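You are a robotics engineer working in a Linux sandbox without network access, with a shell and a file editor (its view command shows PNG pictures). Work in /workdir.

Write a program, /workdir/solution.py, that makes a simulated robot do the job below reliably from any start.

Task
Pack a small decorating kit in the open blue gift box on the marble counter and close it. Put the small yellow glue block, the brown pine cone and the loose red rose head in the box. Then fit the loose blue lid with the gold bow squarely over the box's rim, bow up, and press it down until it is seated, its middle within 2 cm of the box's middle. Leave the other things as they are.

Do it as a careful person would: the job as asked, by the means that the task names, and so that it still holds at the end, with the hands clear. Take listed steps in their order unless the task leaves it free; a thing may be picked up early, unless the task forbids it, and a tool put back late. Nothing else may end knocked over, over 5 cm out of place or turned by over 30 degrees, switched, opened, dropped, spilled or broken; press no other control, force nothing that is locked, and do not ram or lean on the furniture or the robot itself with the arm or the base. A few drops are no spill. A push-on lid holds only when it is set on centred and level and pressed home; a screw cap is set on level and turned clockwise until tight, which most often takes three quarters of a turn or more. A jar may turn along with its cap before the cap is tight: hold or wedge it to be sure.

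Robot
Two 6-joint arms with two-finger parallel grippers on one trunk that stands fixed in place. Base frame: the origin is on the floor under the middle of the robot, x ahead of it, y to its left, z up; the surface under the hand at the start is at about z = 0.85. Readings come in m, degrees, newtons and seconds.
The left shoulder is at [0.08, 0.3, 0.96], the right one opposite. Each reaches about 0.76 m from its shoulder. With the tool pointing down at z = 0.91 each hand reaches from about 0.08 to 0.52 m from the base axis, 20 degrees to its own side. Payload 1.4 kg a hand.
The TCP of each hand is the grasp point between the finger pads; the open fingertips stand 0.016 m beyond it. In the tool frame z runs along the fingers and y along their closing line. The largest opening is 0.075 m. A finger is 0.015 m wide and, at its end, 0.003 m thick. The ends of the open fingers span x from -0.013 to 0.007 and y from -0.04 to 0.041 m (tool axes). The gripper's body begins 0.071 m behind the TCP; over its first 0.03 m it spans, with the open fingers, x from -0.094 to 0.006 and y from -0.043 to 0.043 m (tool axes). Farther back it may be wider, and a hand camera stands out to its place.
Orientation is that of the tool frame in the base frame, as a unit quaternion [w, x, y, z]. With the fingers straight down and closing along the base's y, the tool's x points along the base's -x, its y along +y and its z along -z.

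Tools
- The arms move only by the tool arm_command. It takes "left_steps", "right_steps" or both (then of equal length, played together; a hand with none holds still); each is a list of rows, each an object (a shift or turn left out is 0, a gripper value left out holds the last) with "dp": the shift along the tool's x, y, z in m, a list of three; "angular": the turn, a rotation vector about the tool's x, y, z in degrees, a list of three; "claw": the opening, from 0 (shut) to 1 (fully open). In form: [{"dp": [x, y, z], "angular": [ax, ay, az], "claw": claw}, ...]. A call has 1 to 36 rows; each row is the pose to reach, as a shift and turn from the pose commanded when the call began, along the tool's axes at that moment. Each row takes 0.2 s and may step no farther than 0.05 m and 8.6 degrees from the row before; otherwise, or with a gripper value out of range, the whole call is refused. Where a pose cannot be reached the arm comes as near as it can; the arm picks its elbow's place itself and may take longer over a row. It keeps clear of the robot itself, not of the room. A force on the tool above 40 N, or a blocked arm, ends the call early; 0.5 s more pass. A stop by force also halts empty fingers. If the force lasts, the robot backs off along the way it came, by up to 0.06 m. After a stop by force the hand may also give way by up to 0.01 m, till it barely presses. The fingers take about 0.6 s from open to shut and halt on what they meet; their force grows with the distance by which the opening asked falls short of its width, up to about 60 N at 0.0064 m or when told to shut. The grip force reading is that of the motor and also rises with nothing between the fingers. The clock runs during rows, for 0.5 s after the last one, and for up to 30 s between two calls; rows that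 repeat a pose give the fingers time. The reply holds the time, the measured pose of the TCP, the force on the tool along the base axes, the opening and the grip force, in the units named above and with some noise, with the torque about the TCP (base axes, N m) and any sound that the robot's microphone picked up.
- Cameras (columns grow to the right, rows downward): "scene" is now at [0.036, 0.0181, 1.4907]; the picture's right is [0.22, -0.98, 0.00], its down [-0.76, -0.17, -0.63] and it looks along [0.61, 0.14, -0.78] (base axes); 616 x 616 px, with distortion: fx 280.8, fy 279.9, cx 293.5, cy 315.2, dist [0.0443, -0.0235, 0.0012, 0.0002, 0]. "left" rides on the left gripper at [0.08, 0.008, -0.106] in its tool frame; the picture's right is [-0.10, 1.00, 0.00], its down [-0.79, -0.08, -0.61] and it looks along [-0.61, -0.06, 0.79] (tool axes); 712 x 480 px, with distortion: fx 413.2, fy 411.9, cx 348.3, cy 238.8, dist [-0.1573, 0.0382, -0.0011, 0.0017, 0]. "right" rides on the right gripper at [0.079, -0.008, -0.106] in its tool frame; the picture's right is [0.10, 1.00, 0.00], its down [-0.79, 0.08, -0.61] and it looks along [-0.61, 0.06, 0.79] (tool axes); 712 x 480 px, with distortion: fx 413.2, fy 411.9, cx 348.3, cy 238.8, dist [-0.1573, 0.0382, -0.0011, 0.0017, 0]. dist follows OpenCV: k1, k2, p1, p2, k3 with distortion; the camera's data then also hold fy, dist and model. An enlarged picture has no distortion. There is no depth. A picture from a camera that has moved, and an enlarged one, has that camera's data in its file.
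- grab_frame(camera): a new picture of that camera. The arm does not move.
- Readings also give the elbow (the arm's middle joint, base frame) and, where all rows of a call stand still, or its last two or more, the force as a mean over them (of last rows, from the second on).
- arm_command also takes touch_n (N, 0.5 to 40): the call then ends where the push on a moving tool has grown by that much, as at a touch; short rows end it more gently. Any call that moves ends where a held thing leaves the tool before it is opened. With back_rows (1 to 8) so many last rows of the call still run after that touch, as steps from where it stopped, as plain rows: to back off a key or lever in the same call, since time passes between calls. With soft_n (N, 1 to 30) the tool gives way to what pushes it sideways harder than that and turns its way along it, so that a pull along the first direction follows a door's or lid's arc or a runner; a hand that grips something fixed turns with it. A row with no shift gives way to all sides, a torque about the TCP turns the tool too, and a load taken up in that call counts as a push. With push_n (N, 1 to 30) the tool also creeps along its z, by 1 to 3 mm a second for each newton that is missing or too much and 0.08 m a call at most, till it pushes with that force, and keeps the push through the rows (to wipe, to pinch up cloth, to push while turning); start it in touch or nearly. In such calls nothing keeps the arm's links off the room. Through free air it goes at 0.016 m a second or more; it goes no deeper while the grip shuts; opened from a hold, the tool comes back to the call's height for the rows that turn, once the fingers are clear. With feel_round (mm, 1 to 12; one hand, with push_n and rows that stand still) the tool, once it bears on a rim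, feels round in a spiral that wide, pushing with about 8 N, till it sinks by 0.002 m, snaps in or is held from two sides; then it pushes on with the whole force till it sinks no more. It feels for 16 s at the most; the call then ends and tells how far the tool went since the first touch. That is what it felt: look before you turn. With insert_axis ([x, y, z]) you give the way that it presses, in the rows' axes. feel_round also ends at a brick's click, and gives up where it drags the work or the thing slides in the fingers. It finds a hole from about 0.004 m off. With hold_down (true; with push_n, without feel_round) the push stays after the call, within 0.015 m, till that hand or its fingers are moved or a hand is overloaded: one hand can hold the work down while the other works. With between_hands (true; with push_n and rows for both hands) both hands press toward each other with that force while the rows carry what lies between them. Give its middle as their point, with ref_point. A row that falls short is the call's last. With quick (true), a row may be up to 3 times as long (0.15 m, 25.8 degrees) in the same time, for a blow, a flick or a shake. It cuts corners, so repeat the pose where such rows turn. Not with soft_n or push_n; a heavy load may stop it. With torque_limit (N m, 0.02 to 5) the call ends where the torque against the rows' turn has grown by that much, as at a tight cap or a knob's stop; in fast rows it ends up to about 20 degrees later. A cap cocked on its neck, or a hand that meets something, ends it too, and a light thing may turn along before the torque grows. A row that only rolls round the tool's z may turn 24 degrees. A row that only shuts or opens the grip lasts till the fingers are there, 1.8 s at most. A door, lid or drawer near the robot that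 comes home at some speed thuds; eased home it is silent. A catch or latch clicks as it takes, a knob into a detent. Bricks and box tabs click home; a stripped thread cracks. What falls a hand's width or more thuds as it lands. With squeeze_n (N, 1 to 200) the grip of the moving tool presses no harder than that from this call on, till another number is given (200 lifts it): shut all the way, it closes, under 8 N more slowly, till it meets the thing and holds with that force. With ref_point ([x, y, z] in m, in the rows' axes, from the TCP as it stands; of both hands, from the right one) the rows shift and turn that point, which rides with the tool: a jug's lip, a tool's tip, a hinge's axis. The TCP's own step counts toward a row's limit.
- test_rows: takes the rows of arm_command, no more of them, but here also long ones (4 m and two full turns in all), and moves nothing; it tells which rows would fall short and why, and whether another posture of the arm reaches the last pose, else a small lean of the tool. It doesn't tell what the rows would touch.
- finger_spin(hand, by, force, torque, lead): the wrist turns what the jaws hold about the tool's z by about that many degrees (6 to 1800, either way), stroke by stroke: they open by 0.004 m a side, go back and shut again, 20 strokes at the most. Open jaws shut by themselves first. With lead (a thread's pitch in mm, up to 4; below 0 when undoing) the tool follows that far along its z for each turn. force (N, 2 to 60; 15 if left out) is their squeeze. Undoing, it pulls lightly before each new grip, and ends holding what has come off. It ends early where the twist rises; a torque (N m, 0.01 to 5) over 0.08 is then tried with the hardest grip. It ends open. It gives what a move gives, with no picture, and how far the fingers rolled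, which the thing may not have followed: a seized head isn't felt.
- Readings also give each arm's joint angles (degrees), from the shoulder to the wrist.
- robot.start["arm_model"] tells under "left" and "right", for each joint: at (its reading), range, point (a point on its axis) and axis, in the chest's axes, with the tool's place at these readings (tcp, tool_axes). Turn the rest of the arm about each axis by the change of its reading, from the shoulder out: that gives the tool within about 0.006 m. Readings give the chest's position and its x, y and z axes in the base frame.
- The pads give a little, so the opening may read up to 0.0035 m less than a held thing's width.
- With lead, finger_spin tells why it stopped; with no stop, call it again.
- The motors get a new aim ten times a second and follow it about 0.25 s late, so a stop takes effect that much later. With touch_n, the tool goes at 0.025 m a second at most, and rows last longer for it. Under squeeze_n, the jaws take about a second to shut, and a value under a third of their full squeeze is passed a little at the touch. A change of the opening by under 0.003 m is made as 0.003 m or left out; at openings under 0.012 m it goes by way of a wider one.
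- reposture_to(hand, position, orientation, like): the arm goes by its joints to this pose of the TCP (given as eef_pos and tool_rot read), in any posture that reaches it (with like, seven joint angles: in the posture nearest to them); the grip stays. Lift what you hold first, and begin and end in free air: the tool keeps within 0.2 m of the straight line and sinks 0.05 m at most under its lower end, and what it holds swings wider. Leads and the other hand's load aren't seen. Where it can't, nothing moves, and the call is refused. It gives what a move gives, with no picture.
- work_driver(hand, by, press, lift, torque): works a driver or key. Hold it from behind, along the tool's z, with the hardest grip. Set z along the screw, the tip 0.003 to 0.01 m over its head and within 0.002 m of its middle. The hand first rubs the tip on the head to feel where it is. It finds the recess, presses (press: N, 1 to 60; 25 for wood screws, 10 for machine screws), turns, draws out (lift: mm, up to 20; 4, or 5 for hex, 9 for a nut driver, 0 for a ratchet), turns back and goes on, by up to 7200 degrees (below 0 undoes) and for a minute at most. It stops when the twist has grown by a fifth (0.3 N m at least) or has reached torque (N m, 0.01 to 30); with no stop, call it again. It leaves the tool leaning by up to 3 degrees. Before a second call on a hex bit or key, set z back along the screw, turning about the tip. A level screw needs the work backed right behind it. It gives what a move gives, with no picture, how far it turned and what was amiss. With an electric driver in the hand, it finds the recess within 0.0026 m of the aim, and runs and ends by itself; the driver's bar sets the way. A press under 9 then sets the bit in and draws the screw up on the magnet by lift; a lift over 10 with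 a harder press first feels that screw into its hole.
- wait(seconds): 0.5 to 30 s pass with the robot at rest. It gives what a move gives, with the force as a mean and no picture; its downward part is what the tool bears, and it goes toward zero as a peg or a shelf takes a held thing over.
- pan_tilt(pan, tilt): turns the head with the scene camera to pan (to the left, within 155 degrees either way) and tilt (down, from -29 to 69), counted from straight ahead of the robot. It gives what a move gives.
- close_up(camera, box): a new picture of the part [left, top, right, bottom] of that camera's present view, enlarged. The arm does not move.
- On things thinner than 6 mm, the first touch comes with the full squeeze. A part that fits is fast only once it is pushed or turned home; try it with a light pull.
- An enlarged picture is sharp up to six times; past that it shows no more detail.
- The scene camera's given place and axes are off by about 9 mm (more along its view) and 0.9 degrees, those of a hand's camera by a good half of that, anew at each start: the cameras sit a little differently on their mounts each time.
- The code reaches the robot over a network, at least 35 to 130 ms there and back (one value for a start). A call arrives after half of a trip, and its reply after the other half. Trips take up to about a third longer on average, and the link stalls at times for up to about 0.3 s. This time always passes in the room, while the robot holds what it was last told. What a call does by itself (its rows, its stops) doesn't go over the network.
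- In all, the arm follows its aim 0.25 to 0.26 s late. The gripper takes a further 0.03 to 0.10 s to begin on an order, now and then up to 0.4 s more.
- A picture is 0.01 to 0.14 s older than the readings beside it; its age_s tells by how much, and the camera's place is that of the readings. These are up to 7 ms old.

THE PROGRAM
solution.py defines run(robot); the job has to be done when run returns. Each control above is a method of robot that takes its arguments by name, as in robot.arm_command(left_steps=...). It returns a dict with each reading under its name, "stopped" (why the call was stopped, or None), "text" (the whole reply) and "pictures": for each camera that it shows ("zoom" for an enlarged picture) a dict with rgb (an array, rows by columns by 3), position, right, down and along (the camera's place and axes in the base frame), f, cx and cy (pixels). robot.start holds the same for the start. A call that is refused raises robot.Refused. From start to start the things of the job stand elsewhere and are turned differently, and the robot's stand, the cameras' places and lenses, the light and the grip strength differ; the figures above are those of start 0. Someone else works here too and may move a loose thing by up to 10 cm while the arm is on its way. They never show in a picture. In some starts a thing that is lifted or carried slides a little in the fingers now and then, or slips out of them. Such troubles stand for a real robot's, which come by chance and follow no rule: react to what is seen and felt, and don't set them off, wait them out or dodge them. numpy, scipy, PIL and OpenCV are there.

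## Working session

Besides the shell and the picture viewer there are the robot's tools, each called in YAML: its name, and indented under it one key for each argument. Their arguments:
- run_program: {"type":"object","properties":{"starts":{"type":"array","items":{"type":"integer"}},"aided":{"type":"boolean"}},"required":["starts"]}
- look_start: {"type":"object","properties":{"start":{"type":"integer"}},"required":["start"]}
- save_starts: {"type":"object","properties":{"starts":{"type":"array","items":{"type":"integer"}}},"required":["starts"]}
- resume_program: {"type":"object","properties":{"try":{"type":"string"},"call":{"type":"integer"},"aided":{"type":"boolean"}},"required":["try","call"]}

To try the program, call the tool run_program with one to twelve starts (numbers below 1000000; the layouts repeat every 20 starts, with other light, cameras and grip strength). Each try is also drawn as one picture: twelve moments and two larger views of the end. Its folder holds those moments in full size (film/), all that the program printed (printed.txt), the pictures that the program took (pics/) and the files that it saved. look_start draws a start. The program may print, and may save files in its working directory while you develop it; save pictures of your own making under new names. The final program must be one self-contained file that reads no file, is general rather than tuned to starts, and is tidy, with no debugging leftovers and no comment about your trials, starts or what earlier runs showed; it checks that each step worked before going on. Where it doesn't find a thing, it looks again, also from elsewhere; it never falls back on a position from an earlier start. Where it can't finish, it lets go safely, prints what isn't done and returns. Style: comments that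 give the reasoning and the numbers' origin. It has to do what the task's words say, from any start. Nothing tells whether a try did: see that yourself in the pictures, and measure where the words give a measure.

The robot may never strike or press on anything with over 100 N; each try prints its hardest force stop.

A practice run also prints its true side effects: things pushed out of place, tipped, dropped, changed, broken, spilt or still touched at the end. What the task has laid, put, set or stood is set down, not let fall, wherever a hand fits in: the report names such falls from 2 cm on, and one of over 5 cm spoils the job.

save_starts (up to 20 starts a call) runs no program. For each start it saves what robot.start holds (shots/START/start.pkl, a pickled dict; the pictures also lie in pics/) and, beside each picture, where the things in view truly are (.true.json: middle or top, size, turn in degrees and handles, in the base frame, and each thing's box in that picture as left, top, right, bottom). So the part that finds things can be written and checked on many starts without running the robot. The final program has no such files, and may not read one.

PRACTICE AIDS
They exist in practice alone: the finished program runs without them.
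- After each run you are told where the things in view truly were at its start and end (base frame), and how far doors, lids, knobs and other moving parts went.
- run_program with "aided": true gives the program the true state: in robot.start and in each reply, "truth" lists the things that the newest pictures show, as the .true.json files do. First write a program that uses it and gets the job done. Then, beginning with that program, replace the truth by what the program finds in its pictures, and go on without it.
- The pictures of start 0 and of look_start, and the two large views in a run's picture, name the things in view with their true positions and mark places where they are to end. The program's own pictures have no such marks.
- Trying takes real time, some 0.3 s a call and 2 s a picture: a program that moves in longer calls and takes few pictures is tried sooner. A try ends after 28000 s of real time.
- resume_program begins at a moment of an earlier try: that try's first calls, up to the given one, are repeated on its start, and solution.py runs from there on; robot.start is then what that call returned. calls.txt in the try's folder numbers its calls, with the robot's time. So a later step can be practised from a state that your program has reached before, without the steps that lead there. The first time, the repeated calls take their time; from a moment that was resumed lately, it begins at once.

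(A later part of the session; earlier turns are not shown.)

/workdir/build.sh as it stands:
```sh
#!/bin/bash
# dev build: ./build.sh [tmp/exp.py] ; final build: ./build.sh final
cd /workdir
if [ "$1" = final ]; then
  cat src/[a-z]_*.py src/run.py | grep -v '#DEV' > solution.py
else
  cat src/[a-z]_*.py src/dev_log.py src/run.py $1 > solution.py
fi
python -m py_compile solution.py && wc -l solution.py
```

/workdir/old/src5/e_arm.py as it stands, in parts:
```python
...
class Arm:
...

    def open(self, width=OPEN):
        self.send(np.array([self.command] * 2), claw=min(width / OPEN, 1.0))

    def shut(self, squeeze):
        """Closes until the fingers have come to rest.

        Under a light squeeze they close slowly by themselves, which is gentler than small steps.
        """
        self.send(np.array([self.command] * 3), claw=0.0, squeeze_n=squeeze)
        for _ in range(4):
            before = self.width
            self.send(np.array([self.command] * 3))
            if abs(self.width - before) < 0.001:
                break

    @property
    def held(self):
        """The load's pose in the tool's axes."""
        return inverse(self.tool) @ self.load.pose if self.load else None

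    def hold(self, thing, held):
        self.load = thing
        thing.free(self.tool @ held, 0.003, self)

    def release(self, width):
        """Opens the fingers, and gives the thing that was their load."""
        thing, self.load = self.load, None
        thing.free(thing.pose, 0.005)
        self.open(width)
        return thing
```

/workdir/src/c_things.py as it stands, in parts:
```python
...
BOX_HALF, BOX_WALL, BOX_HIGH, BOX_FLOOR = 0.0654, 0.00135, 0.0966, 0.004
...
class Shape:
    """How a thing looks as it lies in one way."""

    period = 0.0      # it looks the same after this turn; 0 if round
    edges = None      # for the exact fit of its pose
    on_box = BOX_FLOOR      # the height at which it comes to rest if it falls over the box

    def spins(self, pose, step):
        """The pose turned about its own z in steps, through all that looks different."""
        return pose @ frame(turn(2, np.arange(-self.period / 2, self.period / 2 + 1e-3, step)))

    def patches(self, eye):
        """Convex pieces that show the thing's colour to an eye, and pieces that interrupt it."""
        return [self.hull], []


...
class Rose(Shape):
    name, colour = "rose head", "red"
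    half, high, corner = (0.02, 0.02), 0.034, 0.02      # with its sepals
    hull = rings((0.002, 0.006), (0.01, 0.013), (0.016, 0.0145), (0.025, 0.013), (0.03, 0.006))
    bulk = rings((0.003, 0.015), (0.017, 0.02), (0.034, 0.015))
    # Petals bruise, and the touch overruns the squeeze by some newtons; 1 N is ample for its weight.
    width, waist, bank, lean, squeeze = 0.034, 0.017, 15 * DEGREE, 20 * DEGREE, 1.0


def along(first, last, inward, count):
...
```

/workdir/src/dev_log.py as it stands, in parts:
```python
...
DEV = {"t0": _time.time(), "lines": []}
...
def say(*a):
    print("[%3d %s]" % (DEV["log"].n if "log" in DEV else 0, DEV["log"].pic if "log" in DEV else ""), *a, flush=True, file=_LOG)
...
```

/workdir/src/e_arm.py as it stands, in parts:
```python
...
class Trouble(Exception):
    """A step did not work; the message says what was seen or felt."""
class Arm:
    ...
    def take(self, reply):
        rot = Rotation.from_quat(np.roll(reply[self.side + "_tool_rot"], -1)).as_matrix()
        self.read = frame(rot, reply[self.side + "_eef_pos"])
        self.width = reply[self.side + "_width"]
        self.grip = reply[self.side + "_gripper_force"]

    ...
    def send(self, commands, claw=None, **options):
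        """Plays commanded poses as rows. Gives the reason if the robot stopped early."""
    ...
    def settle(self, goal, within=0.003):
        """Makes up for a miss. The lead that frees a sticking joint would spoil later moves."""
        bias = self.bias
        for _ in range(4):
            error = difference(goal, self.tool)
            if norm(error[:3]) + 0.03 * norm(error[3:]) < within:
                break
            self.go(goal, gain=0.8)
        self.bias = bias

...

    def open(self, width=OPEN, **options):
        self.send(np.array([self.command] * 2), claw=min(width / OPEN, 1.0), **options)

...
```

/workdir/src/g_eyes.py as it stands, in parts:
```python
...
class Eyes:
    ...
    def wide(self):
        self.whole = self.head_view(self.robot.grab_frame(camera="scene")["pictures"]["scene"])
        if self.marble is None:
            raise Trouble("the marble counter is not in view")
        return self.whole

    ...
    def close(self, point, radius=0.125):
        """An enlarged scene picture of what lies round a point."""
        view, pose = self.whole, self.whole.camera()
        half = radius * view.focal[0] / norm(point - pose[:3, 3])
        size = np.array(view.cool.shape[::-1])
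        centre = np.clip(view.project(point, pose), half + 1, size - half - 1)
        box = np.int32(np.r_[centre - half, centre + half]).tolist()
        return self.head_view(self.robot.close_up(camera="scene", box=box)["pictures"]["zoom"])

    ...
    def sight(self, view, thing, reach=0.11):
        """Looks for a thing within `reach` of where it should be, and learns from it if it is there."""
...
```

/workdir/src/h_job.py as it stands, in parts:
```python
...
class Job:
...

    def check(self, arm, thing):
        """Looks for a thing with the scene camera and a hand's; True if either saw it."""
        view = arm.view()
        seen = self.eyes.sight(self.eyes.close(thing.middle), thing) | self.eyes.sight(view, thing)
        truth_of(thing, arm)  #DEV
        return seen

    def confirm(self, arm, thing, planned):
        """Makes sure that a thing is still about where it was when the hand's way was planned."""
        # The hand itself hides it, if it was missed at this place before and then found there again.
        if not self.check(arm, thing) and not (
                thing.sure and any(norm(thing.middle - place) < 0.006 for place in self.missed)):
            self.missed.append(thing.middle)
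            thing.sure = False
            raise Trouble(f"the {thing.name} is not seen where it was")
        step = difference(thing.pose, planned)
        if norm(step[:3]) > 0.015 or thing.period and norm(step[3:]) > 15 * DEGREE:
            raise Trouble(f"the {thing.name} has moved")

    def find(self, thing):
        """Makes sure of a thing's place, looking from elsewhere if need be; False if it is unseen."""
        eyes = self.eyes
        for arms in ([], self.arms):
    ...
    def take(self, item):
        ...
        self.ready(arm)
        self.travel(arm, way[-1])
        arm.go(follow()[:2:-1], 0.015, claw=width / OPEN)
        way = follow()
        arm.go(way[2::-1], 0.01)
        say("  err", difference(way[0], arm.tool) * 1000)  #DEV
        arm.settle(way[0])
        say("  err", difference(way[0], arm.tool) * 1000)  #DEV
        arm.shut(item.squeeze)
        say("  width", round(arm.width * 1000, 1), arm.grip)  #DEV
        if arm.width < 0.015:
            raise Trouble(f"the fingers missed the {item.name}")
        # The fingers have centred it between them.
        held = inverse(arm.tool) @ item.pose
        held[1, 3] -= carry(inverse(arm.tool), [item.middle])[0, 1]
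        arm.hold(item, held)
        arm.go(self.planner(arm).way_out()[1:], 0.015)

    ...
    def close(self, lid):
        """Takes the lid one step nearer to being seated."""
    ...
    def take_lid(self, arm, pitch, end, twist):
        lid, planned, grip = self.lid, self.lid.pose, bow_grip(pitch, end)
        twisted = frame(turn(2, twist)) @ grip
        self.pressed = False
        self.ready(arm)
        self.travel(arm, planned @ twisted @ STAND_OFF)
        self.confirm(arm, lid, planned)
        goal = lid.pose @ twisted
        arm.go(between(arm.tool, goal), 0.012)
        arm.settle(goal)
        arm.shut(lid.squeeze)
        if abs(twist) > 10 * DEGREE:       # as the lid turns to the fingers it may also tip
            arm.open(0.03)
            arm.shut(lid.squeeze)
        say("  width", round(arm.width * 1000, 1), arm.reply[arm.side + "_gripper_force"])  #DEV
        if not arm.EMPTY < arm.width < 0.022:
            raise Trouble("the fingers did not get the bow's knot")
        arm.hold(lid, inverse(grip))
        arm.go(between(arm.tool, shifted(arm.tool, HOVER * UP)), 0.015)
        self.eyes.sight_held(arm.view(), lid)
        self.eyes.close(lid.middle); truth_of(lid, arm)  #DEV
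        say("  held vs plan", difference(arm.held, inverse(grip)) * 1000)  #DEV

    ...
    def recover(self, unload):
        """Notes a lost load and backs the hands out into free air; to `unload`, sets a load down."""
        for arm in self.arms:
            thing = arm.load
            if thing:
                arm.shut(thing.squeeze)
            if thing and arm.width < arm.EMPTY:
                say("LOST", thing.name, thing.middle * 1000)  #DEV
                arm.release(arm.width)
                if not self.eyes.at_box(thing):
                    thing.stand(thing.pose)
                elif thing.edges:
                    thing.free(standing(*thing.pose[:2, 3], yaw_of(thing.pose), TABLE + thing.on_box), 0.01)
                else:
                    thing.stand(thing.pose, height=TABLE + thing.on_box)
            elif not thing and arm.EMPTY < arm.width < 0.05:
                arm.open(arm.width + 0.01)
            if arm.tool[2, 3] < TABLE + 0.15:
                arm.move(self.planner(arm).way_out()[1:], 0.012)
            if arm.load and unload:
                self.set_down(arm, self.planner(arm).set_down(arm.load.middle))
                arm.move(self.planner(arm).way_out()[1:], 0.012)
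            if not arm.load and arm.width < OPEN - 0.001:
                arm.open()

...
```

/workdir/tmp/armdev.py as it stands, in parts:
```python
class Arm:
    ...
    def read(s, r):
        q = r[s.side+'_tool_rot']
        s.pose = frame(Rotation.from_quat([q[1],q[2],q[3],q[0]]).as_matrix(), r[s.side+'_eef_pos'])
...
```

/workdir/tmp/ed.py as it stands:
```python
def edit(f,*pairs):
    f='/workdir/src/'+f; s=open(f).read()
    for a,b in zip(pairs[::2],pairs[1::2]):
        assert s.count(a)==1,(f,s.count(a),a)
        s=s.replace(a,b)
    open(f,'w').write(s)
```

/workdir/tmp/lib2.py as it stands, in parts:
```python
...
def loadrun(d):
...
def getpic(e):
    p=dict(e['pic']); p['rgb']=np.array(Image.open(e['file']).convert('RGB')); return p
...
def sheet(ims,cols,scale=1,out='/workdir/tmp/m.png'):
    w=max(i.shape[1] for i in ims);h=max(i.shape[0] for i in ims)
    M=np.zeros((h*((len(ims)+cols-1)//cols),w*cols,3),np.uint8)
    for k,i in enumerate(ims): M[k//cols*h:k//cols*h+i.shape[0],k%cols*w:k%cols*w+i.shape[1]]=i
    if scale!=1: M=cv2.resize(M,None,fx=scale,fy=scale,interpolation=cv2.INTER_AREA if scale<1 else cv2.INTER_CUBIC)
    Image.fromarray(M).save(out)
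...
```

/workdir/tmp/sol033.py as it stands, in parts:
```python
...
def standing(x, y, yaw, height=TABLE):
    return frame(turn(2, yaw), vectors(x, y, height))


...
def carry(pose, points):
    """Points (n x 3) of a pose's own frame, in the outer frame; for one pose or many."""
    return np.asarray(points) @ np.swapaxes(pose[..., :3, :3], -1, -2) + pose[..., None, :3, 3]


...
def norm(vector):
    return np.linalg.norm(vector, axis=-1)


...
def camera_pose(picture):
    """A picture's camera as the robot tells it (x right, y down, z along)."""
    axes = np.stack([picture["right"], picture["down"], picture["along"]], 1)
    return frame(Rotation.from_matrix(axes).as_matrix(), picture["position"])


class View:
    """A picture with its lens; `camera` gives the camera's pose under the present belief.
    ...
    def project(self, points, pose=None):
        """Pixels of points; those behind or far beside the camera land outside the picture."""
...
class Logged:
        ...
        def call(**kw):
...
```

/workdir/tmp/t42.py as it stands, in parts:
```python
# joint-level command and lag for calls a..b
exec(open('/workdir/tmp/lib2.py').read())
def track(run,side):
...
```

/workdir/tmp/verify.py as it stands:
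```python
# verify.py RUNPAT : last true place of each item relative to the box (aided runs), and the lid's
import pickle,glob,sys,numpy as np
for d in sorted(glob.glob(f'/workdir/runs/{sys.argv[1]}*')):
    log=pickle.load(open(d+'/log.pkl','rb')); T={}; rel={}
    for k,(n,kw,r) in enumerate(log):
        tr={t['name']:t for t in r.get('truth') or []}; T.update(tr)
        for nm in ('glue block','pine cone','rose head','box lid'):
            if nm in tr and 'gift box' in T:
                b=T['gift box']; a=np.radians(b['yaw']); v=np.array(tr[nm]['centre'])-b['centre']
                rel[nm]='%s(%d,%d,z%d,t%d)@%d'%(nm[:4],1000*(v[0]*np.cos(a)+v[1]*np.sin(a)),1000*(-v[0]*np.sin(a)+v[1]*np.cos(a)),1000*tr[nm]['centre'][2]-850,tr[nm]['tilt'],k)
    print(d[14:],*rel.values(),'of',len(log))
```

View /workdir/tmp/m.png

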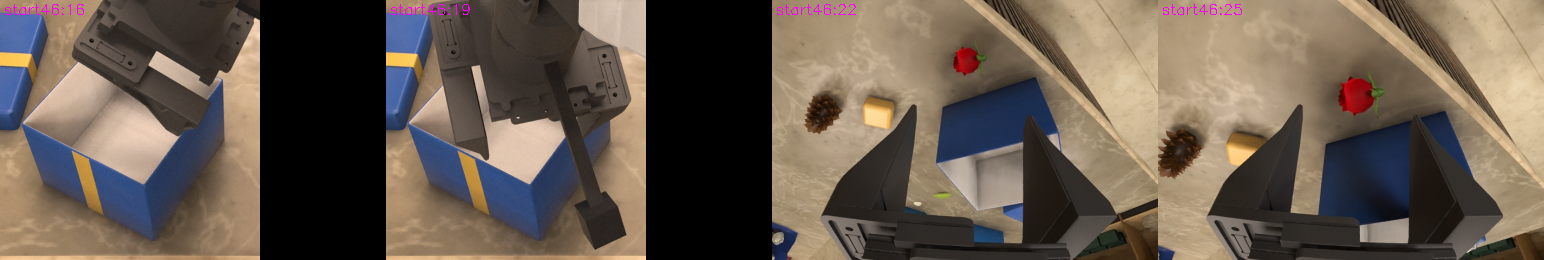

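```bash
cd /workdir && cat > tmp/t51.py <<'E'
exec(open('/workdir/tmp/lib2.py').read())
log,pics=loadrun('runs/036_start46'); idx=[k for k,l in enumerate(log) if l[0] in('grab_frame','close_up')]
ims=[]
for n in (18,22,25):
    e=pics[idx.index(n)]; p=getpic(e); v=View(p,lambda:camera_pose(p),None); im=p['rgb'].copy()
    for (x,y,a),col in (((.457,.101,-29),(255,255,0)),((.475,.067,-30),(0,255,0))):
        for q in v.project(carry(standing(x,y,np.radians(a)),Box.hull)): cv2.circle(im,tuple(int(t) for t in q),4,col,-1)
    for q in v.project(np.array([[.397,-.078,.867],[.54,-.125,.861]])): cv2.circle(im,tuple(int(t) for t in q),4,(0,255,255),-1)
    ims.append(cv2.resize(im,None,fx=.7,fy=.7))
sheet(ims,3)
E
python3 tmp/t51.py; grep -h "saw gift box" runs/033_start46/log.txt | cut -c1-90 | head -12; cat src/g_eyes.py
```

```text
[  9 sz]   saw gift box [460.8 101.6 850. ] -29.4 moved [5.  0.8 0. ] miss [-0.1 -0.   0. 
[ 14 sz]   saw gift box [461.2 102.1 850. ] -29.4 moved [0.2 0.  0. ] miss [-0.6 -0.1 -0.1
[ 18 sz]   saw gift box [461.3 102.  850. ] -29.4 moved [ 0.1 -0.   0. ] miss [-0.3 -0.1  
[ 18 sz]   saw gift box [462.5 104.3 850. ] -29.4 moved [1.2 2.3 0. ] miss [-0.  -0.  -0. 
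[ 21 sz]   saw gift box [462.6 104.3 850. ] -29.4 moved [0.1 0.  0. ] miss [-0.4  0.5  0.3
[ 21 sz]   saw gift box [463.  103.7 850. ] -29.3 moved [ 0.4 -0.6  0. ] miss [ 0.1  0.2 -
[ 36 sz]   saw gift box [463.  103.5 850. ] -29.3 moved [ 0. -0.  0.] miss [-0.2 -0.1 -0. 
[ 36 sz]   saw gift box [463.6 103.2 850. ] -29.2 moved [ 0.6 -0.3  0. ] miss [-0.1 -0.2 -
[ 48 sz]   saw gift box [463.8 101.9 850. ] -29.3 moved [ 0. -0.  0.] miss [-0.2  0.6  0.1
[ 67 sz]   saw gift box [463.7 102.1 850. ] -29.4 moved [-0. -0.  0.] miss [ 0.1 -0.   0.1
[ 75 sz]   saw gift box [463.7 102.1 850. ] -29.4 moved [-0.  0.  0.] miss [ 0.1 -0.1  0.3
[ 75 sz]   saw gift box [461.2 102.7 850. ] -29.3 moved [-2.4  0.6  0. ] miss [-0.  -0.   


# ---------------------------------------------------------------- keeping track of the things

class Eyes:
    """Takes pictures, finds the things in them and passes what they show to the belief."""

    def __init__(self, robot, belief, arms, things):
        self.robot, self.belief, self.arms, self.things = robot, belief, arms, things
        self.box = things[0]
        self.whole, self.marble = None, None
        # The spreads cover the error of the scene camera's mount, as the robot's description has it.
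        belief.reset("head", np.r_[0.006, 0.006, 0.009, [0.6 * DEGREE] * 3])

    def head_view(self, picture):
        told = camera_pose(picture)
        view = View(picture, lambda: told @ nudged(np.eye(4), self.belief["head"]), self.marble)
        self.marble = view.marble
        return view

    def wide(self):
        self.whole = self.head_view(self.robot.grab_frame(camera="scene")["pictures"]["scene"])
        if self.marble is None:
            raise Trouble("the marble counter is not in view")
        return self.whole

    @property
    def edge(self):
        return self.whole.front_edge()

    def close(self, point, radius=0.125):
        """An enlarged scene picture of what lies round a point."""
        view, pose = self.whole, self.whole.camera()
        half = radius * view.focal[0] / norm(point - pose[:3, 3])
        size = np.array(view.cool.shape[::-1])
        centre = np.clip(view.project(point, pose), half + 1, size - half - 1)
        box = np.int32(np.r_[centre - half, centre + half]).tolist()
        return self.head_view(self.robot.close_up(camera="scene", box=box)["pictures"]["zoom"])

    def at_box(self, thing):
        """Whether a thing is believed to be in, on or over the box."""
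        return (thing is not self.box and thing.anchor is not None and self.box.anchor is not None
                and self.box.contains(thing.middle))

    def layer(self, view, thing, anywhere=False):
        """Hides what stands before a thing in a view, and gives the layer of its colour."""
        view.pose = view.camera()
        eye, pieces = view.pose[:3, 3], []
        for arm in self.arms:
            gripper, rest = arm.pieces()
            own = norm(eye - arm.tool[:3, 3]) < 0.16
            pieces += gripper if own else gripper + rest
        for other in self.things:
            if other is thing or other.anchor is None:
                continue
            walls, trimmings = other.patches(view.eye_in(other.pose))
            if anywhere:
                before = [other.hull] + trimmings
            elif other is self.box and thing.pose[2, 3] > TABLE + 0.05:
                before = []
            elif other is self.box and self.at_box(thing):
                before = walls
            elif other.packed or norm(other.middle - eye) < norm(thing.middle - eye):
                before = [other.hull] + trimmings
            else:
                before = []
            # Packed items are much smaller than the box and the lid, and lie behind their edges.
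            if not (thing.edges and other.packed and not other.edges):
                pieces += [carry(other.pose, piece) for piece in before]
        if not thing.edges and not thing.holder:       # the slats under the counter are brown too
            near = self.edge - np.array([0.005, 0.2])
            pieces += [block(near, (y, y + 0.1), [TABLE]) for y in np.arange(-0.6, 0.6, 0.1)]
        view.hidden = np.float32(cv2.dilate(view.cover(pieces), np.ones((9, 9))))
        return view.colour(thing.colour) * (1 - view.hidden)

    def match(self, view, thing, reach):
        """The best match of any way in which a thing may lie; None if it is too poor."""
        layer, matches = self.layer(view, thing), []
        ways = [(thing.shape, 0.015)] if thing.holder else product(thing.shapes, (0.015, reach))
        for shape, width in ways:
            # The outline changes with the place, so the wide search is followed by a narrow one.
            match = Match(view, layer, shape, shape.spins(thing.pose, 10 * DEGREE), width)
            match = Match(view, layer, shape, shape.spins(match.pose, 4 * DEGREE), 0.01)
            say("  match", thing.name, type(shape).__name__, width, round(match.score, 2), round(match.seen, 2), (match.pose - thing.pose)[:2, 3] * 1000)  #DEV
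            # A part of the outline is enough to bear out the belief, or to start a fit of edges.
            new = shape is not thing.shape or norm((match.pose - thing.pose)[:2, 3]) > 0.03
            if (match.seen > (0.7 if new and not thing.edges else 0.4)
                    and match.score > 0.45 * match.seen):
                matches.append(match)
        # From some sides two ways of lying look alike, so a new one has to be clearly better.
        return max(matches, key=lambda m: m.score + 0.1 * (m.shape is thing.shape), default=None)

    def sight(self, view, thing, reach=0.11):
        """Looks for a thing within `reach` of where it should be, and learns from it if it is there."""
        before = thing.pose
        measure = self.by_edges if thing.edges else self.by_outline
        miss, pose = measure(view, thing, reach)
        if not miss:
            return False
        if not self.belief.learn(miss, 6):
            # Too far off to be an error of the cameras: the thing has been moved, or has slid.
            say("  MOVED", thing.name, (pose[:3, 3] - before[:3, 3]) * 1000, miss())  #DEV
            resting = not thing.holder and before[2, 3] < TABLE + 0.006
            if resting:
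                thing.stand(pose, height=before[2, 3])
            if not (resting and self.belief.learn(miss, 10)):
                if thing is self.box:
                    thing.stand(before, 0.01)
                    return False
                thing.free(pose if thing.edges else before, 0.01, thing.holder)
                self.belief.learn(miss)
            for item in self.things[2:]:
                if thing is self.box and item.packed:       # the box takes its contents along
                    item.stand(thing.pose @ inverse(before) @ item.pose, 0.01, TABLE + BOX_FLOOR)
        thing.sure = True
        say("  saw", thing.name, thing.pose[:3, 3] * 1000, round(np.degrees(yaw_of(thing.pose)), 1), "moved", (thing.pose - before)[:3, 3] * 1000, "miss", miss())  #DEV
        return True

    def by_outline(self, view, item, reach):
        """The measurement that an item's outline gives, and the pose that it suggests."""
        match = self.match(view, item, reach)
        if not match:
            return None, None
        if match.shape is not item.shape:
            say("  SHAPE", type(match.shape).__name__)  #DEV
            item.shape = match.shape
            item.stand(match.pose, height=item.pose[2, 3])
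        # An outline gives the middle to about 1.5 mm, less well where part of it is hidden.
        spread = 0.0015 * view.focal[0] / norm(item.middle - view.pose[:3, 3]) / match.seen**3

        def miss():
            turned = wrapped(yaw_of(item.pose) - yaw_of(match.pose), min(item.period or np.pi, np.pi))
            return np.r_[(view.project(item.middle, view.camera()) - match.pixel) / spread,
                         bool(item.period and not item.holder) * turned / (8 * DEGREE)]

        return miss, match.pose

    def by_edges(self, view, thing, reach):
        """The same from the edges of the box or the lid, if enough of them show."""
        self.layer(view, thing)
        if view.eye_in(thing.pose)[2] < thing.high + 0.03:
            return None, None            # seen edge-on, its outline says too little
        match = None if thing.holder else self.match(view, thing, reach)
        starts = [thing.pose] + ([match.pose] if match else [])

        def worth(fit):
            """The edge points that fit. A held lid cannot be far off: its knot is 17 mm long."""
            return fit.count * (1 - bool(thing.holder) * (norm((fit.pose - thing.pose)[:3, 3]) / 0.02) ** 2)

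        fit = max((Fit(view, thing, start, pixels) for start in starts for pixels in (20, 8)), key=worth)
        # A fit may cling to a wrong edge, so a poor one is tried again from poses round it.
        for _ in range(2):
            if 0.2 < fit.share < 0.7:
                steps = np.diag(np.repeat([0.008, 8 * DEGREE], 3))
                fit = max([fit] + [Fit(view, thing, start)
                                   for start in nudged(fit.pose, np.r_[steps, -steps])], key=worth)
        say("  fit", thing.name, round(fit.share, 2), fit.count)  #DEV
        # Half of the edges bear out a belief. More must fit elsewhere: box and lid are much alike.
        known = thing.sure and norm((fit.pose - thing.pose)[:3, 3]) < 0.025
        if worth(fit) < (20 if known else 50) or fit.share < (0.5 if known else 0.6):
            return None, None
        # Neighbouring edge points err alike, so they count as 0.5 px; the model itself is good
        # to 0.3 mm, 0.2 degrees and, as to the distance that its size gives, 0.3 per cent.
        floor = np.diag(np.repeat([0.0003, 0.2 * DEGREE], 3) ** 2)
        ray = 0.003 * (fit.pose - view.pose)[:3, 3]
        floor[:3, :3] += np.outer(ray, ray)
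        weights, axes = np.linalg.eigh(fit.weight)
        cov = 0.25 * axes / weights.clip(1) @ axes.T + floor
        root, taken = np.linalg.inv(np.linalg.cholesky(cov)), view.pose
        # Of the turns that look alike, the one nearest to the belief is meant.
        off = yaw_of(inverse(fit.pose) @ thing.pose)
        pose = fit.pose @ frame(turn(2, off - wrapped(off, thing.period)))
        return lambda: root @ difference(taken @ inverse(view.camera()) @ thing.pose, pose), pose

    def sight_held(self, view, lid):
        """Looks at the lid with the camera of the hand that holds it; True if its edges fit.

        If not, it may have tipped about the closing line. Of the tips that the pads allow, the
        one is then taken whose outline holds most of the blue; that is good to about 5 degrees.
        """
        if self.sight(view, lid):
            return True
        layer, tool = self.layer(view, lid, anywhere=True), lid.holder.tool
        tips = np.arange(-30, 31, 2) * DEGREE
        poses = tool @ frame(turn(1, tips)) @ inverse(tool) @ lid.pose
        best = np.argmax([np.sum(layer * view.cover([carry(pose, lid.bulk)])) for pose in poses])
        say("  tip", round(np.degrees(tips[best])))  #DEV
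        if abs(tips[best]) > 5 * DEGREE:
            lid.free(poses[best], 0.003, lid.holder)
        return False

    def search(self, view, thing, at_box=True):
        """Looks for a thing all over the part of the counter within reach, and then at the box.

        If it is not found, the belief about it stays.
        """
        layer = self.layer(view, thing, anywhere=True)
        edge = self.edge
        grid = product(edge + np.arange(0.04, 0.4, 0.08), np.arange(-0.44, 0.53, 0.08))
        matches = [Match(view, layer, shape, shape.spins(standing(x, y, 0), 10 * DEGREE), 0.05)
                   for (x, y), shape in product(grid, thing.shapes)]
        if at_box and thing.edges and thing is not self.box and self.box.anchor is not None:
            matches += [Match(view, layer, thing.shape, poses, 0.05)
                        for poses in thing.leanings(self.box.pose)]
        matches.sort(key=lambda match: -match.score)
        say("  search", thing.name, [(round(m.score, 2), (m.pose[:2, 3] * 1000).round().tolist()) for m in matches[:3]])  #DEV
        # A small thing is a blur in the whole picture, so even a poor match is worth a closer look.
        guesses = []
        for match in matches:
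            if match.score > 0.05 and all(norm((match.pose - old)[:2, 3]) > 0.03 for old in guesses):
                guesses.append(match.pose)
        del guesses[3:]
        if at_box and thing is not self.box and self.box.anchor is not None:
            guesses.append(shifted(self.box.pose, thing.on_box * UP))
        before = None if thing.anchor is None else thing.pose
        for guess in guesses:
            if guess[2, 3] > TABLE + 0.006:
                thing.free(guess, 0.01)
            else:
                thing.stand(guess, height=guess[2, 3])
            near = self.close(thing.middle) if view is self.whole else view
            if self.sight(near, thing, 0.06) and (at_box or not self.at_box(thing)):
                return True
        if guesses and before is None:
            thing.anchor = None
        elif guesses:
            thing.stand(before, 0.01, before[2, 3])
        return False
```

View /workdir/tmp/m.png

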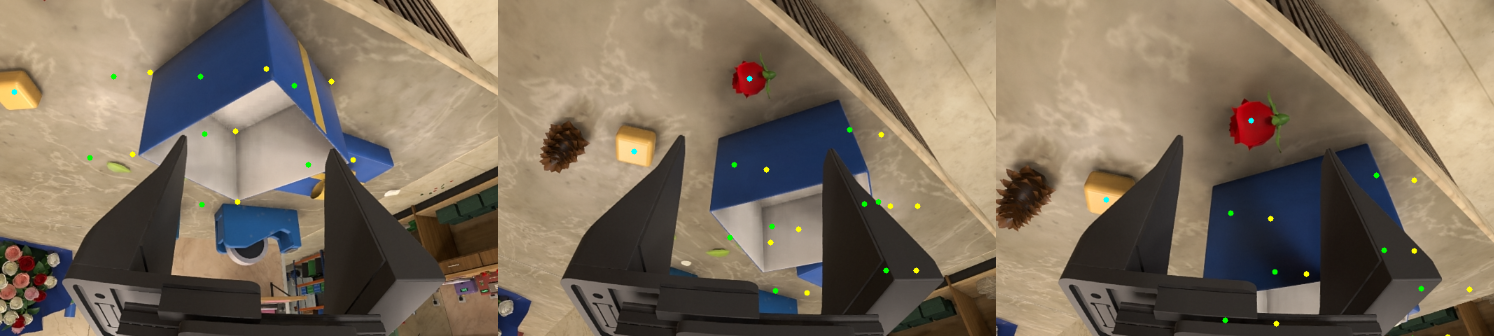

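```bash
cd /workdir && sed -n 215,333p src/f_plan.py; cat src/run.py; python3 - <<'E'
import glob,re,numpy as np
rows=[]
for f in glob.glob('/workdir/runs/03[23]*/log.txt'):
    L=open(f).read().split('\n')
    for k,l in enumerate(L):
        if '  width' in l:
            e=[x for x in L[k-6:k] if '  err' in x]
            if len(e)>=2:
                rows.append(([float(v) for v in re.findall(r'-?\d+\.?\d*',e[-2].split('err')[1])][:3],f[14:26]))
a=np.array([r[0] for r in rows]); print(len(a),np.percentile(a,[0,5,50,95,100],axis=0).round(1)); print(sorted(np.linalg.norm(a,axis=1).round(1))[-8:])
E
```

```text
        raised = np.maximum(item.pose[2, 3] + 0.004 - lowest, 0)
        way = way_up(self.link, frame(rot, point + raised[:, None] * UP), back, side, lean)
        cost = (self.strain(way, width, skip=[item.name]).max(1) + 0.4 * (turned**2 + pitch**2)
                + 0.5 * (bank / item.bank) ** 2 + (raised / 0.008) ** 2 + ((OPEN - width) / 0.015) ** 2
                + 100 * (side**2 + (back - RISE * np.sin(pitch)) ** 2) + 3 * lean**2)
        return way, cost

    def drops(self, item, box, held, u, v, turned, tip, bank, fall, back, side, lean):
        """Ways up from places in the box for an item with a given hold, and their costs."""
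        upright = np.swapaxes(held[..., :3, :3], -1, -2)       # the tool, if the item stands
        heading = np.arctan2(upright[..., 1, 1], upright[..., 0, 1]) - np.pi / 2
        rot = (turn(2, self.link.bearing(box.middle) + turned) @ turn(0, bank) @ turn(1, -tip)
               @ turn(2, -heading))
        sunk = (item.hull @ rot[:, 2].T).min(0)
        place = carry(box.pose, vectors(u, v, BOX_FLOOR + fall - sunk))
        way = way_up(self.link, frame(rot, place) @ inverse(held), back, side, lean)
        # The places farthest from the shoulder are filled first: they get shut in later.
        nearness = norm(box.middle[:2] - self.link.base[:2]) + 0.05 - norm(
            place[:, :2] - self.link.base[:2])
        cost = (self.strain(way, item.width + 0.008, item, held, [item.name], True, 0.008).max(1)
                + self.waiting * (10 * nearness + 40 * (0.06 - np.hypot(u, v))) + 0.2 * turned**2
                + (tip**2 + bank**2) / item.lean**2 + 3 * lean**2 + 50 * (side**2 + back**2))
        # A fall of 20 mm no longer counts as setting down; 12 mm leaves room for error.
        return way, cost + (fall / 0.006) ** 2 + (np.maximum(fall - 0.012, 0) / 0.003) ** 2

    def drop_ranges(self, item):
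        return [(-0.042, 0.042), (-0.042, 0.042), (-1.9, 1.9), (-item.lean, 2 * item.lean),
                (-item.lean, item.lean), (0, 0.025)] + self.WAY_RANGES

    def pick(self, item, box):
        """A grip that also lets the item into the box: both costs, its own, its way up and opening."""
        ranges = [(-1.9, 1.9), (-0.3, 0.95), (-item.bank, item.bank),
                  (2 * item.half[1] + 0.012, OPEN)] + self.WAY_RANGES

        def cost(*values):
            way, taking = self.picks(item, *values[:7])
            return taking + self.drops(item, box, inverse(way[:, 0]) @ item.pose, *values[7:])[1]

        best, least = cheapest_of_three(cost, ranges + self.drop_ranges(item), 80, 9)
        way, taking = self.picks(item, *best[:7, None])
        return least, taking[0], way[0], best[3]

    def drop(self, item, box, blocked):
        """The way up from the best place in the box for the item in the hand, and its cost.

        `blocked` lists places, in the box's frame, where the hand did not get down.
        """
        held = self.arm.held

        def cost(u, v, *values):
            return (self.drops(item, box, held, u, v, *values)[1]
                    + sum(10 * ramp(np.hypot(u - x, v - y), 0.025, 0) for x, y in blocked))

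        best, least = cheapest_of_three(cost, self.drop_ranges(item), 50, 2)
        self.last = best  #DEV
        return self.drops(item, box, held, *best[:, None])[0][0], least

    def bow_ways(self, places, grips, load=None):
        """The cost of coming straight down to places of the lid, with grips on its bow."""
        on_box = [Box.name] if places[0, 2, 3] > TABLE + 0.06 else []
        way = shifted((places @ grips)[:, None], np.array([0, HOVER / 2, HOVER])[:, None] * UP)
        return self.strain(way, OPEN, load, inverse(grips), [Lid.name, "bow"] + on_box).max(1)

    def lid_move(self, lid, source, target, pitch, end, twist):
        """The cost of taking the lid from one place to another.

        The open fingers may come down with a twist, since the lid turns to them as they shut.
        """
        grips = bow_grip(pitch, end)
        source = source @ frame(turn(2, twist))
        return (self.bow_ways(source, grips)
                + self.strain((source @ grips @ STAND_OFF)[:, None], OPEN)[:, 0]
                + self.bow_ways(target, grips, lid) + 2 * pitch**2 + 8 * twist**2)

    def closing(self, lid, box, source, quarter, *grip):
        """The cost of taking the lid onto the box, which the hook pushes 1 cm farther away."""
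        outward = turn(2, self.link.bearing(box.middle))[:, 0]
        return self.lid_move(lid, source, shifted(seat(box, quarter), 0.01 * outward), *grip)

    GRIP_RANGES = [(-0.2, 1.1), (-0.49, 1.49), (-0.75, 0.75)]
    CLOSING_RANGES = [(-0.49, 3.49)] + GRIP_RANGES


HOVER = 0.05            # height over its seat from which the lid comes down: 2 cm over the rim
STAND_OFF = frame(pos=(0, 0, -0.06))    # from here the hand's camera sees the whole lid


def bow_grip(pitch, end):
    """Tool poses on the bow's knot in the lid's frame, from either end of the bow.

    The pads close across the ribbon of the loops, and the tips stay 2.5 mm over the lid's top.
    """
    rot = pointing(BOW_SKEW + (np.round(end) - 0.5) * np.pi, pitch)
    point = -rot @ [-0.003, 0, 0.006]
    point[..., 2] = LID_HIGH + 0.0025 + 0.016 * np.cos(pitch) + 0.005 * abs(np.sin(pitch))
    return frame(rot, point)


def seat(box, quarter):
    """The pose of the seated lid, for a number of quarter turns."""
    return box.pose @ frame(turn(2, np.round(quarter) * np.pi / 2), LID_SEAT * UP)


def hook(seated, toward):
    """The lid's way onto the box, from above its seat, with the corner nearest to a point first.

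    Coming straight down would need the lid within 1.5 mm. So it comes tilted by 9 degrees and
    6 mm wide, till that corner hangs 10 mm under the rim while the next ones are 5 mm over it.
    It then moves in until the skirt has pushed the light box 4 mm along, which squares the two,
    and keeps it pushed while it is levelled. This forgives 6 mm of error every way.
    """
    out = np.r_[np.sign(carry(inverse(seated), [toward])[0, :2]), 0]
    corner, rim = LID_HALF * out, BOX_HIGH - LID_SEAT
    # Tilt in degrees, the corner's offset outward, and its height over the rim.
    stages = [(9, 0.006, 0.012), (9, 0.006, -0.01), (9, -0.0056, -0.01), (5, -0.0066, -0.014),
              (1, -0.0076, -0.017), (0, -0.007, -0.022), (0, -0.007, -rim)]
    steps = [np.r_[offset * out + (rim + height) * UP, tilt * DEGREE * np.cross(UP, out) / norm(out)]
             for tilt, offset, height in stages]
    return seated @ nudged(frame(pos=corner), steps) @ frame(pos=-corner)


def run(robot):
    robot = Logged(robot)  #DEV
    job = Job(robot)
    DEV["log"].guard(job)  #DEV
    if not job.attempt(job.work):
        job.attempt(job.recover, True)
    job.attempt(job.park, *job.arms)
    for item in job.items:
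        if not item.packed:
            print(f"Not done: the {item.name} is not in the box.")
    print("The kit is packed and the box is closed." if job.lid.packed
          else "Not done: the lid is not seated on the box.")
    robot.save()  #DEV
71 [[-5.2 -2.4 -4.7]
 [-2.4 -1.6 -3.3]
 [ 0.3  0.1 -0.2]
 [ 2.4  1.6  1.8]
 [ 3.5  3.4  3.3]]
[np.float64(3.6), np.float64(3.7), np.float64(3.8), np.float64(4.1), np.float64(4.9), np.float64(5.2), np.float64(6.1), np.float64(6.1)]
```

```bash
cd /workdir && cat tmp/replay.py; cat tmp/ed.py; sed -n 135,194p src/c_things.py; python3 - <<'E'
import glob,re,numpy as np
rows=[]
for f in glob.glob('/workdir/runs/03[23]*/log.txt'):
    L=[l for l in open(f).read().split('\n') if ' rel ' in l or '  err' in l or 'FIT' in l]
    for k,l in enumerate(L[:-1]):
        if ' rel ' in l and '  err' in L[k+1]: rows.append([float(v) for v in re.findall(r'-?\d+\.?\d*',L[k+1].split('err')[1])][:3])
print(sorted(np.linalg.norm(rows,axis=1).round(1).tolist()))
E
```

```text
# replay.py RUN : runs that run's solution on its logged replies; dumps every Eyes.layer case
import sys,os,pickle,glob,numpy as np
from PIL import Image
run=sys.argv[1]; d='/workdir/runs/'+run; log=pickle.load(open(d+'/log.pkl','rb'))
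files=[f for f in sorted(glob.glob(d+'/pics/*.png')) if not os.path.basename(f).startswith('000')]
os.makedirs('/workdir/tmp/rp',exist_ok=True); os.chdir('/workdir/tmp/rp')
rgb=lambda f:np.array(Image.open(f).convert('RGB'))
class R:
    class Refused(Exception): pass
    n=0; it=iter(files)
    start=log[0][2]
    for k,p in start['pictures'].items(): p['rgb']=rgb(f'{d}/pics/000_{k}.png'); p['file']=f'{d}/pics/000_{k}.png'
    def __getattr__(s,name):
        def call(**kw):
            R.n+=1; nm,_,r=log[R.n]; assert nm==name,(R.n,nm,name)
            if name in('grab_frame','close_up'):
                f=next(R.it)
                for p in r['pictures'].values(): p['rgb']=rgb(f); p['file']=f
            return r
        return call
G={}; exec(open(d+'/solution.py').read(),G); cases=[]
vi=G['View'].__init__
def init(s,p,*a): s.picture={k:v for k,v in p.items() if k!='rgb'}; s.n=R.n; s.truth={t['name']:t for t in log[R.n][2].get('truth') or []}; vi(s,p,*a)
G['View'].__init__=init
ly=G['Eyes'].layer
def layer(s,view,thing,anywhere=False):
    out=ly(s,view,thing,anywhere)
    if not anywhere and not(cases and cases[-1]['n']==view.n and cases[-1]['name']==thing.name):
        cases.append(dict(run=run,n=view.n,pic=view.picture,cam=view.pose,marble=view.marble,hidden=np.packbits(view.hidden>0),name=thing.name,shape=type(thing.shape).__name__,pose=thing.pose,held=bool(thing.holder),
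          truth=view.truth,all=dict(G['DEV']['log'].truth),box=None if s.box.anchor is None else s.box.pose,
          arms=[(a.tool,a.link.joints(a.link.posture(a.read)),a.width) for a in s.arms],things=[(t.name,type(t.shape).__name__,None if t.anchor is None else t.pose,t.packed,bool(t.holder),t.sure) for t in s.things],edge=s.edge))
    return out
G['Eyes'].layer=layer
try: G['run'](R())
except Exception as e: print('ended',R.n,repr(e)[:200])
pickle.dump(cases,open(f'/workdir/tmp/cases/{run}.pkl','wb')); print(run,len(cases),'cases',R.n,'of',len(log))
def edit(f,*pairs):
    f='/workdir/src/'+f; s=open(f).read()
    for a,b in zip(pairs[::2],pairs[1::2]):
        assert s.count(a)==1,(f,s.count(a),a)
        s=s.replace(a,b)
    open(f,'w').write(s)
        facing = SIDES @ eye > LID_HALF
        rows, core = [], LID_HALF - LID_BEVEL
        for k, out in enumerate(SIDES):
            side = SIDES[(k + 1) % 4]
            if facing[k]:
                middle, inward = LID_HALF * out, UP
            elif (eye - core * out - LID_HIGH * UP) @ (out + UP) > 0:
                middle, inward = LID_HALF * out + (LID_HIGH - LID_BEVEL) * UP, UP - out
            else:
                middle, inward = core * out + LID_HIGH * UP, -out
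            edge = along(middle - core * side, middle + core * side, inward, 30)
            rows.append(edge[abs(edge[:, 1]) > RIBBON_HALF + 0.003])
            if facing[k] != facing[(k + 1) % 4]:
                near, far = (out, side) if facing[k] else (side, out)
                if (eye - LID_HALF * near - core * far) @ (near + far) > 0:
                    near, far = far, near
                corner = LID_HALF * near + (LID_HALF - LID_CORNER) * far
                rows.append(along(corner, corner + (LID_HIGH - LID_BEVEL) * UP, -(out + side), 6))
        if eye[2] > 2 * LID_HIGH:
            for end, out in product(SIDES[::2], SIDES[1::2]):
                start = RIBBON_HALF * out + RIBBON_TOP * UP
                rows.append(along(start + 0.02 * end, start + core * end, out, 8))
        return np.concatenate(rows)


class Thing:
    """The estimate of where a thing is. It also has the attributes of its present shape."""

    def __init__(self, belief, *shapes):
        self.belief, self.shapes, self.shape = belief, shapes, shapes[0]
        self.anchor, self.holder, self.sure, self.packed = None, None, False, False

    def __getattr__(self, name):
        return getattr(self.shape, name)

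    @property
    def pose(self):
        if self.holder:          # a load turns about the place where it is gripped
            return self.holder.tool @ nudged(np.eye(4), self.belief[self.name]) @ self.anchor
        return nudged(self.anchor, self.belief[self.name])

    @property
    def middle(self):
        return self.pose[:3, 3] + self.high / 2 * self.pose[:3, 2]

    def contains(self, point):
        """Whether a point lies within the thing's outline, seen from above."""
        return bool(np.all(abs(carry(inverse(self.pose), [point])[0, :2]) < self.half))

    def stand(self, pose, spread=0.05, height=TABLE):
        """Starts the estimate anew, with the thing standing level near a pose."""
        self.anchor, self.holder = standing(*pose[:2, 3], yaw_of(pose), height), None
        self.belief.reset(self.name, [spread, spread, 0, 0, 0, 20 * spread])
        self.sure = spread < 0.01

    def free(self, pose, spread, holder=None):
        """The same for a thing that may lie anyhow, or that rides in a hand."""
        self.anchor, self.holder = inverse(holder.tool) @ pose if holder else pose, holder
        self.belief.reset(self.name, np.repeat([spread, 20 * spread], 3))
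        self.sure = spread < 0.01
[0.6, 0.6, 0.9, 1.2, 1.3, 1.3, 1.4, 1.4, 1.4, 1.6, 1.6, 1.6, 1.6, 1.9, 2.2, 2.4, 2.5, 2.6, 2.7, 3.1, 3.7]
```

```bash
cd /workdir && cp -r src old/src6 && python3 - <<'E'
exec(open('/workdir/tmp/ed.py').read())
s=open('src/e_arm.py').read()
a=s.index('    def open(self, width=OPEN'); b=s.index('    @property\n    def held')
s=s[:a]+'''    def open(self, width=OPEN):
        self.send(np.array([self.command] * 2), claw=min(width / OPEN, 1.0))

    def shut(self, thing):
        """Closes the fingers on a thing until they have come to rest."""
        if thing.soft:
            # At a light squeeze they cover 35 mm in one call. The opening is then kept: fingers
            # that stay told to shut snap on by up to 7 mm when their load shifts, which crushes it.
            self.open(min(self.width, 0.056))
            self.send(np.array([self.command]), claw=0.0, squeeze_n=thing.squeeze)
            self.first = (self.width, self.grip)  #DEV
            self.open(self.width)
            return
        self.send(np.array([self.command] * 3), claw=0.0, squeeze_n=thing.squeeze)
        for _ in range(4):
            before = self.width
            self.send(np.array([self.command] * 3))
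            if abs(self.width - before) < 0.001:
                break

    def feels(self):
        """Whether something is between the fingers. A reading of the grip has 0.3 N of noise."""
        forces = []
        for _ in range(3):
            self.take(self.robot.wait(seconds=0.5))
            forces.append(self.grip)
        self.felt = np.mean(forces)  #DEV
        return self.width > self.EMPTY and np.mean(forces) > 0.3

'''+s[b:]
open('src/e_arm.py','w').write(s)
edit('e_arm.py','''        bias = self.bias
        for _ in range(4):
''','''        if norm((goal - self.tool)[:3, 3]) > 0.012:       # twice the worst miss in free air
            raise Trouble(f"something is in the {self.side} hand's way")
        bias = self.bias
        for _ in range(4):
''')
edit('c_things.py','''    on_box = BOX_FLOOR      # the height at which it comes to rest if it falls over the box
''','''    on_box = BOX_FLOOR      # the height at which it comes to rest if it falls over the box
    soft = False
''','''    width, waist, bank, lean, squeeze = 0.034, 0.017, 15 * DEGREE, 20 * DEGREE, 1.0
''','''    width, waist, bank, lean, squeeze = 0.034, 0.017, 15 * DEGREE, 20 * DEGREE, 1.0
    soft = True
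''')
edit('h_job.py','''    def check(self, arm, thing):
        """Looks for a thing with the scene camera and a hand's; True if either saw it."""
        view = arm.view()
''','''    def check(self, arm, thing, others=()):
        """Looks for a thing with the scene camera and a hand's; True if either saw it."""
        view = arm.view()
        if others:
            for picture, other in product((self.eyes.close(thing.middle, 0.28), view), others):
                self.eyes.sight(picture, other)
''','''        """Makes sure that a thing is still about where it was when the hand's way was planned."""
        # The hand itself hides it, if it was missed at this place before and then found there again.
        if not self.check(arm, thing) and not (
''','''        """Makes sure that a thing and its neighbours are still where the hand's way was planned."""
        others = {other: other.middle for other in self.things
                  if other is not thing and other.anchor is not None and not other.packed
                  and not arm.load and norm(other.middle - thing.middle) < 0.25}
        # The hand itself hides it, if it was missed at this place before and then found there again.
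        if not self.check(arm, thing, others) and not (
''','''            raise Trouble(f"the {thing.name} has moved")
''','''            raise Trouble(f"the {thing.name} has moved")
        for other, place in others.items():
            if norm((other.middle - place)[:2]) > 0.015:
                raise Trouble(f"the {other.name} has moved")
''','''        arm.shut(item.squeeze)
        say("  width", round(arm.width * 1000, 1), arm.grip)  #DEV
        if arm.width < 0.015:
            raise Trouble(f"the fingers missed the {item.name}")
''','''        arm.shut(item)
        say("  width", round(arm.width * 1000, 1), arm.grip, item.soft and arm.first)  #DEV
        if arm.width < 0.015 or not arm.feels():
            raise Trouble(f"the fingers missed the {item.name}")
        say("  felt", round(arm.felt, 1))  #DEV
''','''        arm.shut(lid.squeeze)
        if abs''','''        arm.shut(lid)
        if abs''','''            arm.shut(lid.squeeze)
''','''            arm.shut(lid)
''','''            if thing:
                arm.shut(thing.squeeze)
''','''            if thing and not arm.feels():
                arm.shut(thing)
''')
E
./build.sh; python3 tmp/verify.py 033 | grep -A4 start48 | cut -c1-200; tmp/pl.sh 033_start48 125 260 | grep -v "match\|TRUE\|  err" | cut -c1-170 | head -90
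```

```text
1981 solution.py
033_start48 glue(19,-19,z15,t0)@204 pine(-30,-21,z32,t0)@204 rose(23,-11,z43,t0)@204 box (0,0,z97,t0)@204 of 205
033_start49 glue(-14,33,z15,t0)@175 pine(-11,-25,z32,t0)@175 rose(31,-5,z21,t0)@175 box (0,0,z97,t0)@175 of 176
[130 l] PEEK left 6 6
[130 l]   search rose head [(0.0, [402.0, -440.0]), (0.0, [402.0, -360.0]), (0.0, [402.0, -280.0])]
[133 s]   search glue block [(0.02, [693.0, 55.0]), (0.01, [691.0, 53.0]), (0.0, [595.0, -1.0])]
[133 s]   search pine cone [(0.0, [402.0, -440.0]), (0.0, [402.0, -440.0]), (0.0, [402.0, -360.0])]
[133 s]   search rose head [(0.0, [402.0, -440.0]), (0.0, [402.0, -360.0]), (0.0, [402.0, -280.0])]
[135 sz] LID plans [(np.float64(4.8), 'left', array([63. , -0.3, -0. ]), False), (np.float64(203.0), 'right', array([63. , -0.5, 43. ]), False)]
[141 sz]   width 16.5 50.3
[143 l]   tip 0
[144 sz]   held vs plan [ 0.  0. -0.  0. -0.  0.]
[144 sz] FIT costs [   7.7    0.  2358.9 2482.2]
[146 l]   tip 0
[147 sz] MISHAP the lid is not seen in the hand
[149 sz] FIT costs [   7.7    0.  2358.9 2482.2]
[151 l]   tip 0
[152 sz] MISHAP the lid is not seen in the hand
[154 sz] FIT costs [   7.7    0.  2358.8 2482.2]
[156 l]   tip -2
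[157 sz] MISHAP the lid is not seen in the hand
[168 sz] LID plans [(np.float64(4.8), 'left', array([63. , -0.3,  0. ]), False), (np.float64(1.6), 'right', array([50.5,  1.3, -1.5]), False)]
[176 sz]   width 16.5 48.7
[178 r]   tip 0
[179 sz]   held vs plan [-0.  0.  0. -0.  0.  0.]
[179 sz] FIT costs [ 490.8 2401.5 1404.1    0. ]
[181 r]   tip 2
[184 r]   tip 0
[197 sz] REPLY stopped in row 11 (right hand): the arm was blocked; the commanded pose is now the measured one ['stops so far: 1', 'stopped in row 11 (right hand): the ar
[204 sz] real time 1013 s
[204 sz] real time 1013 s
```

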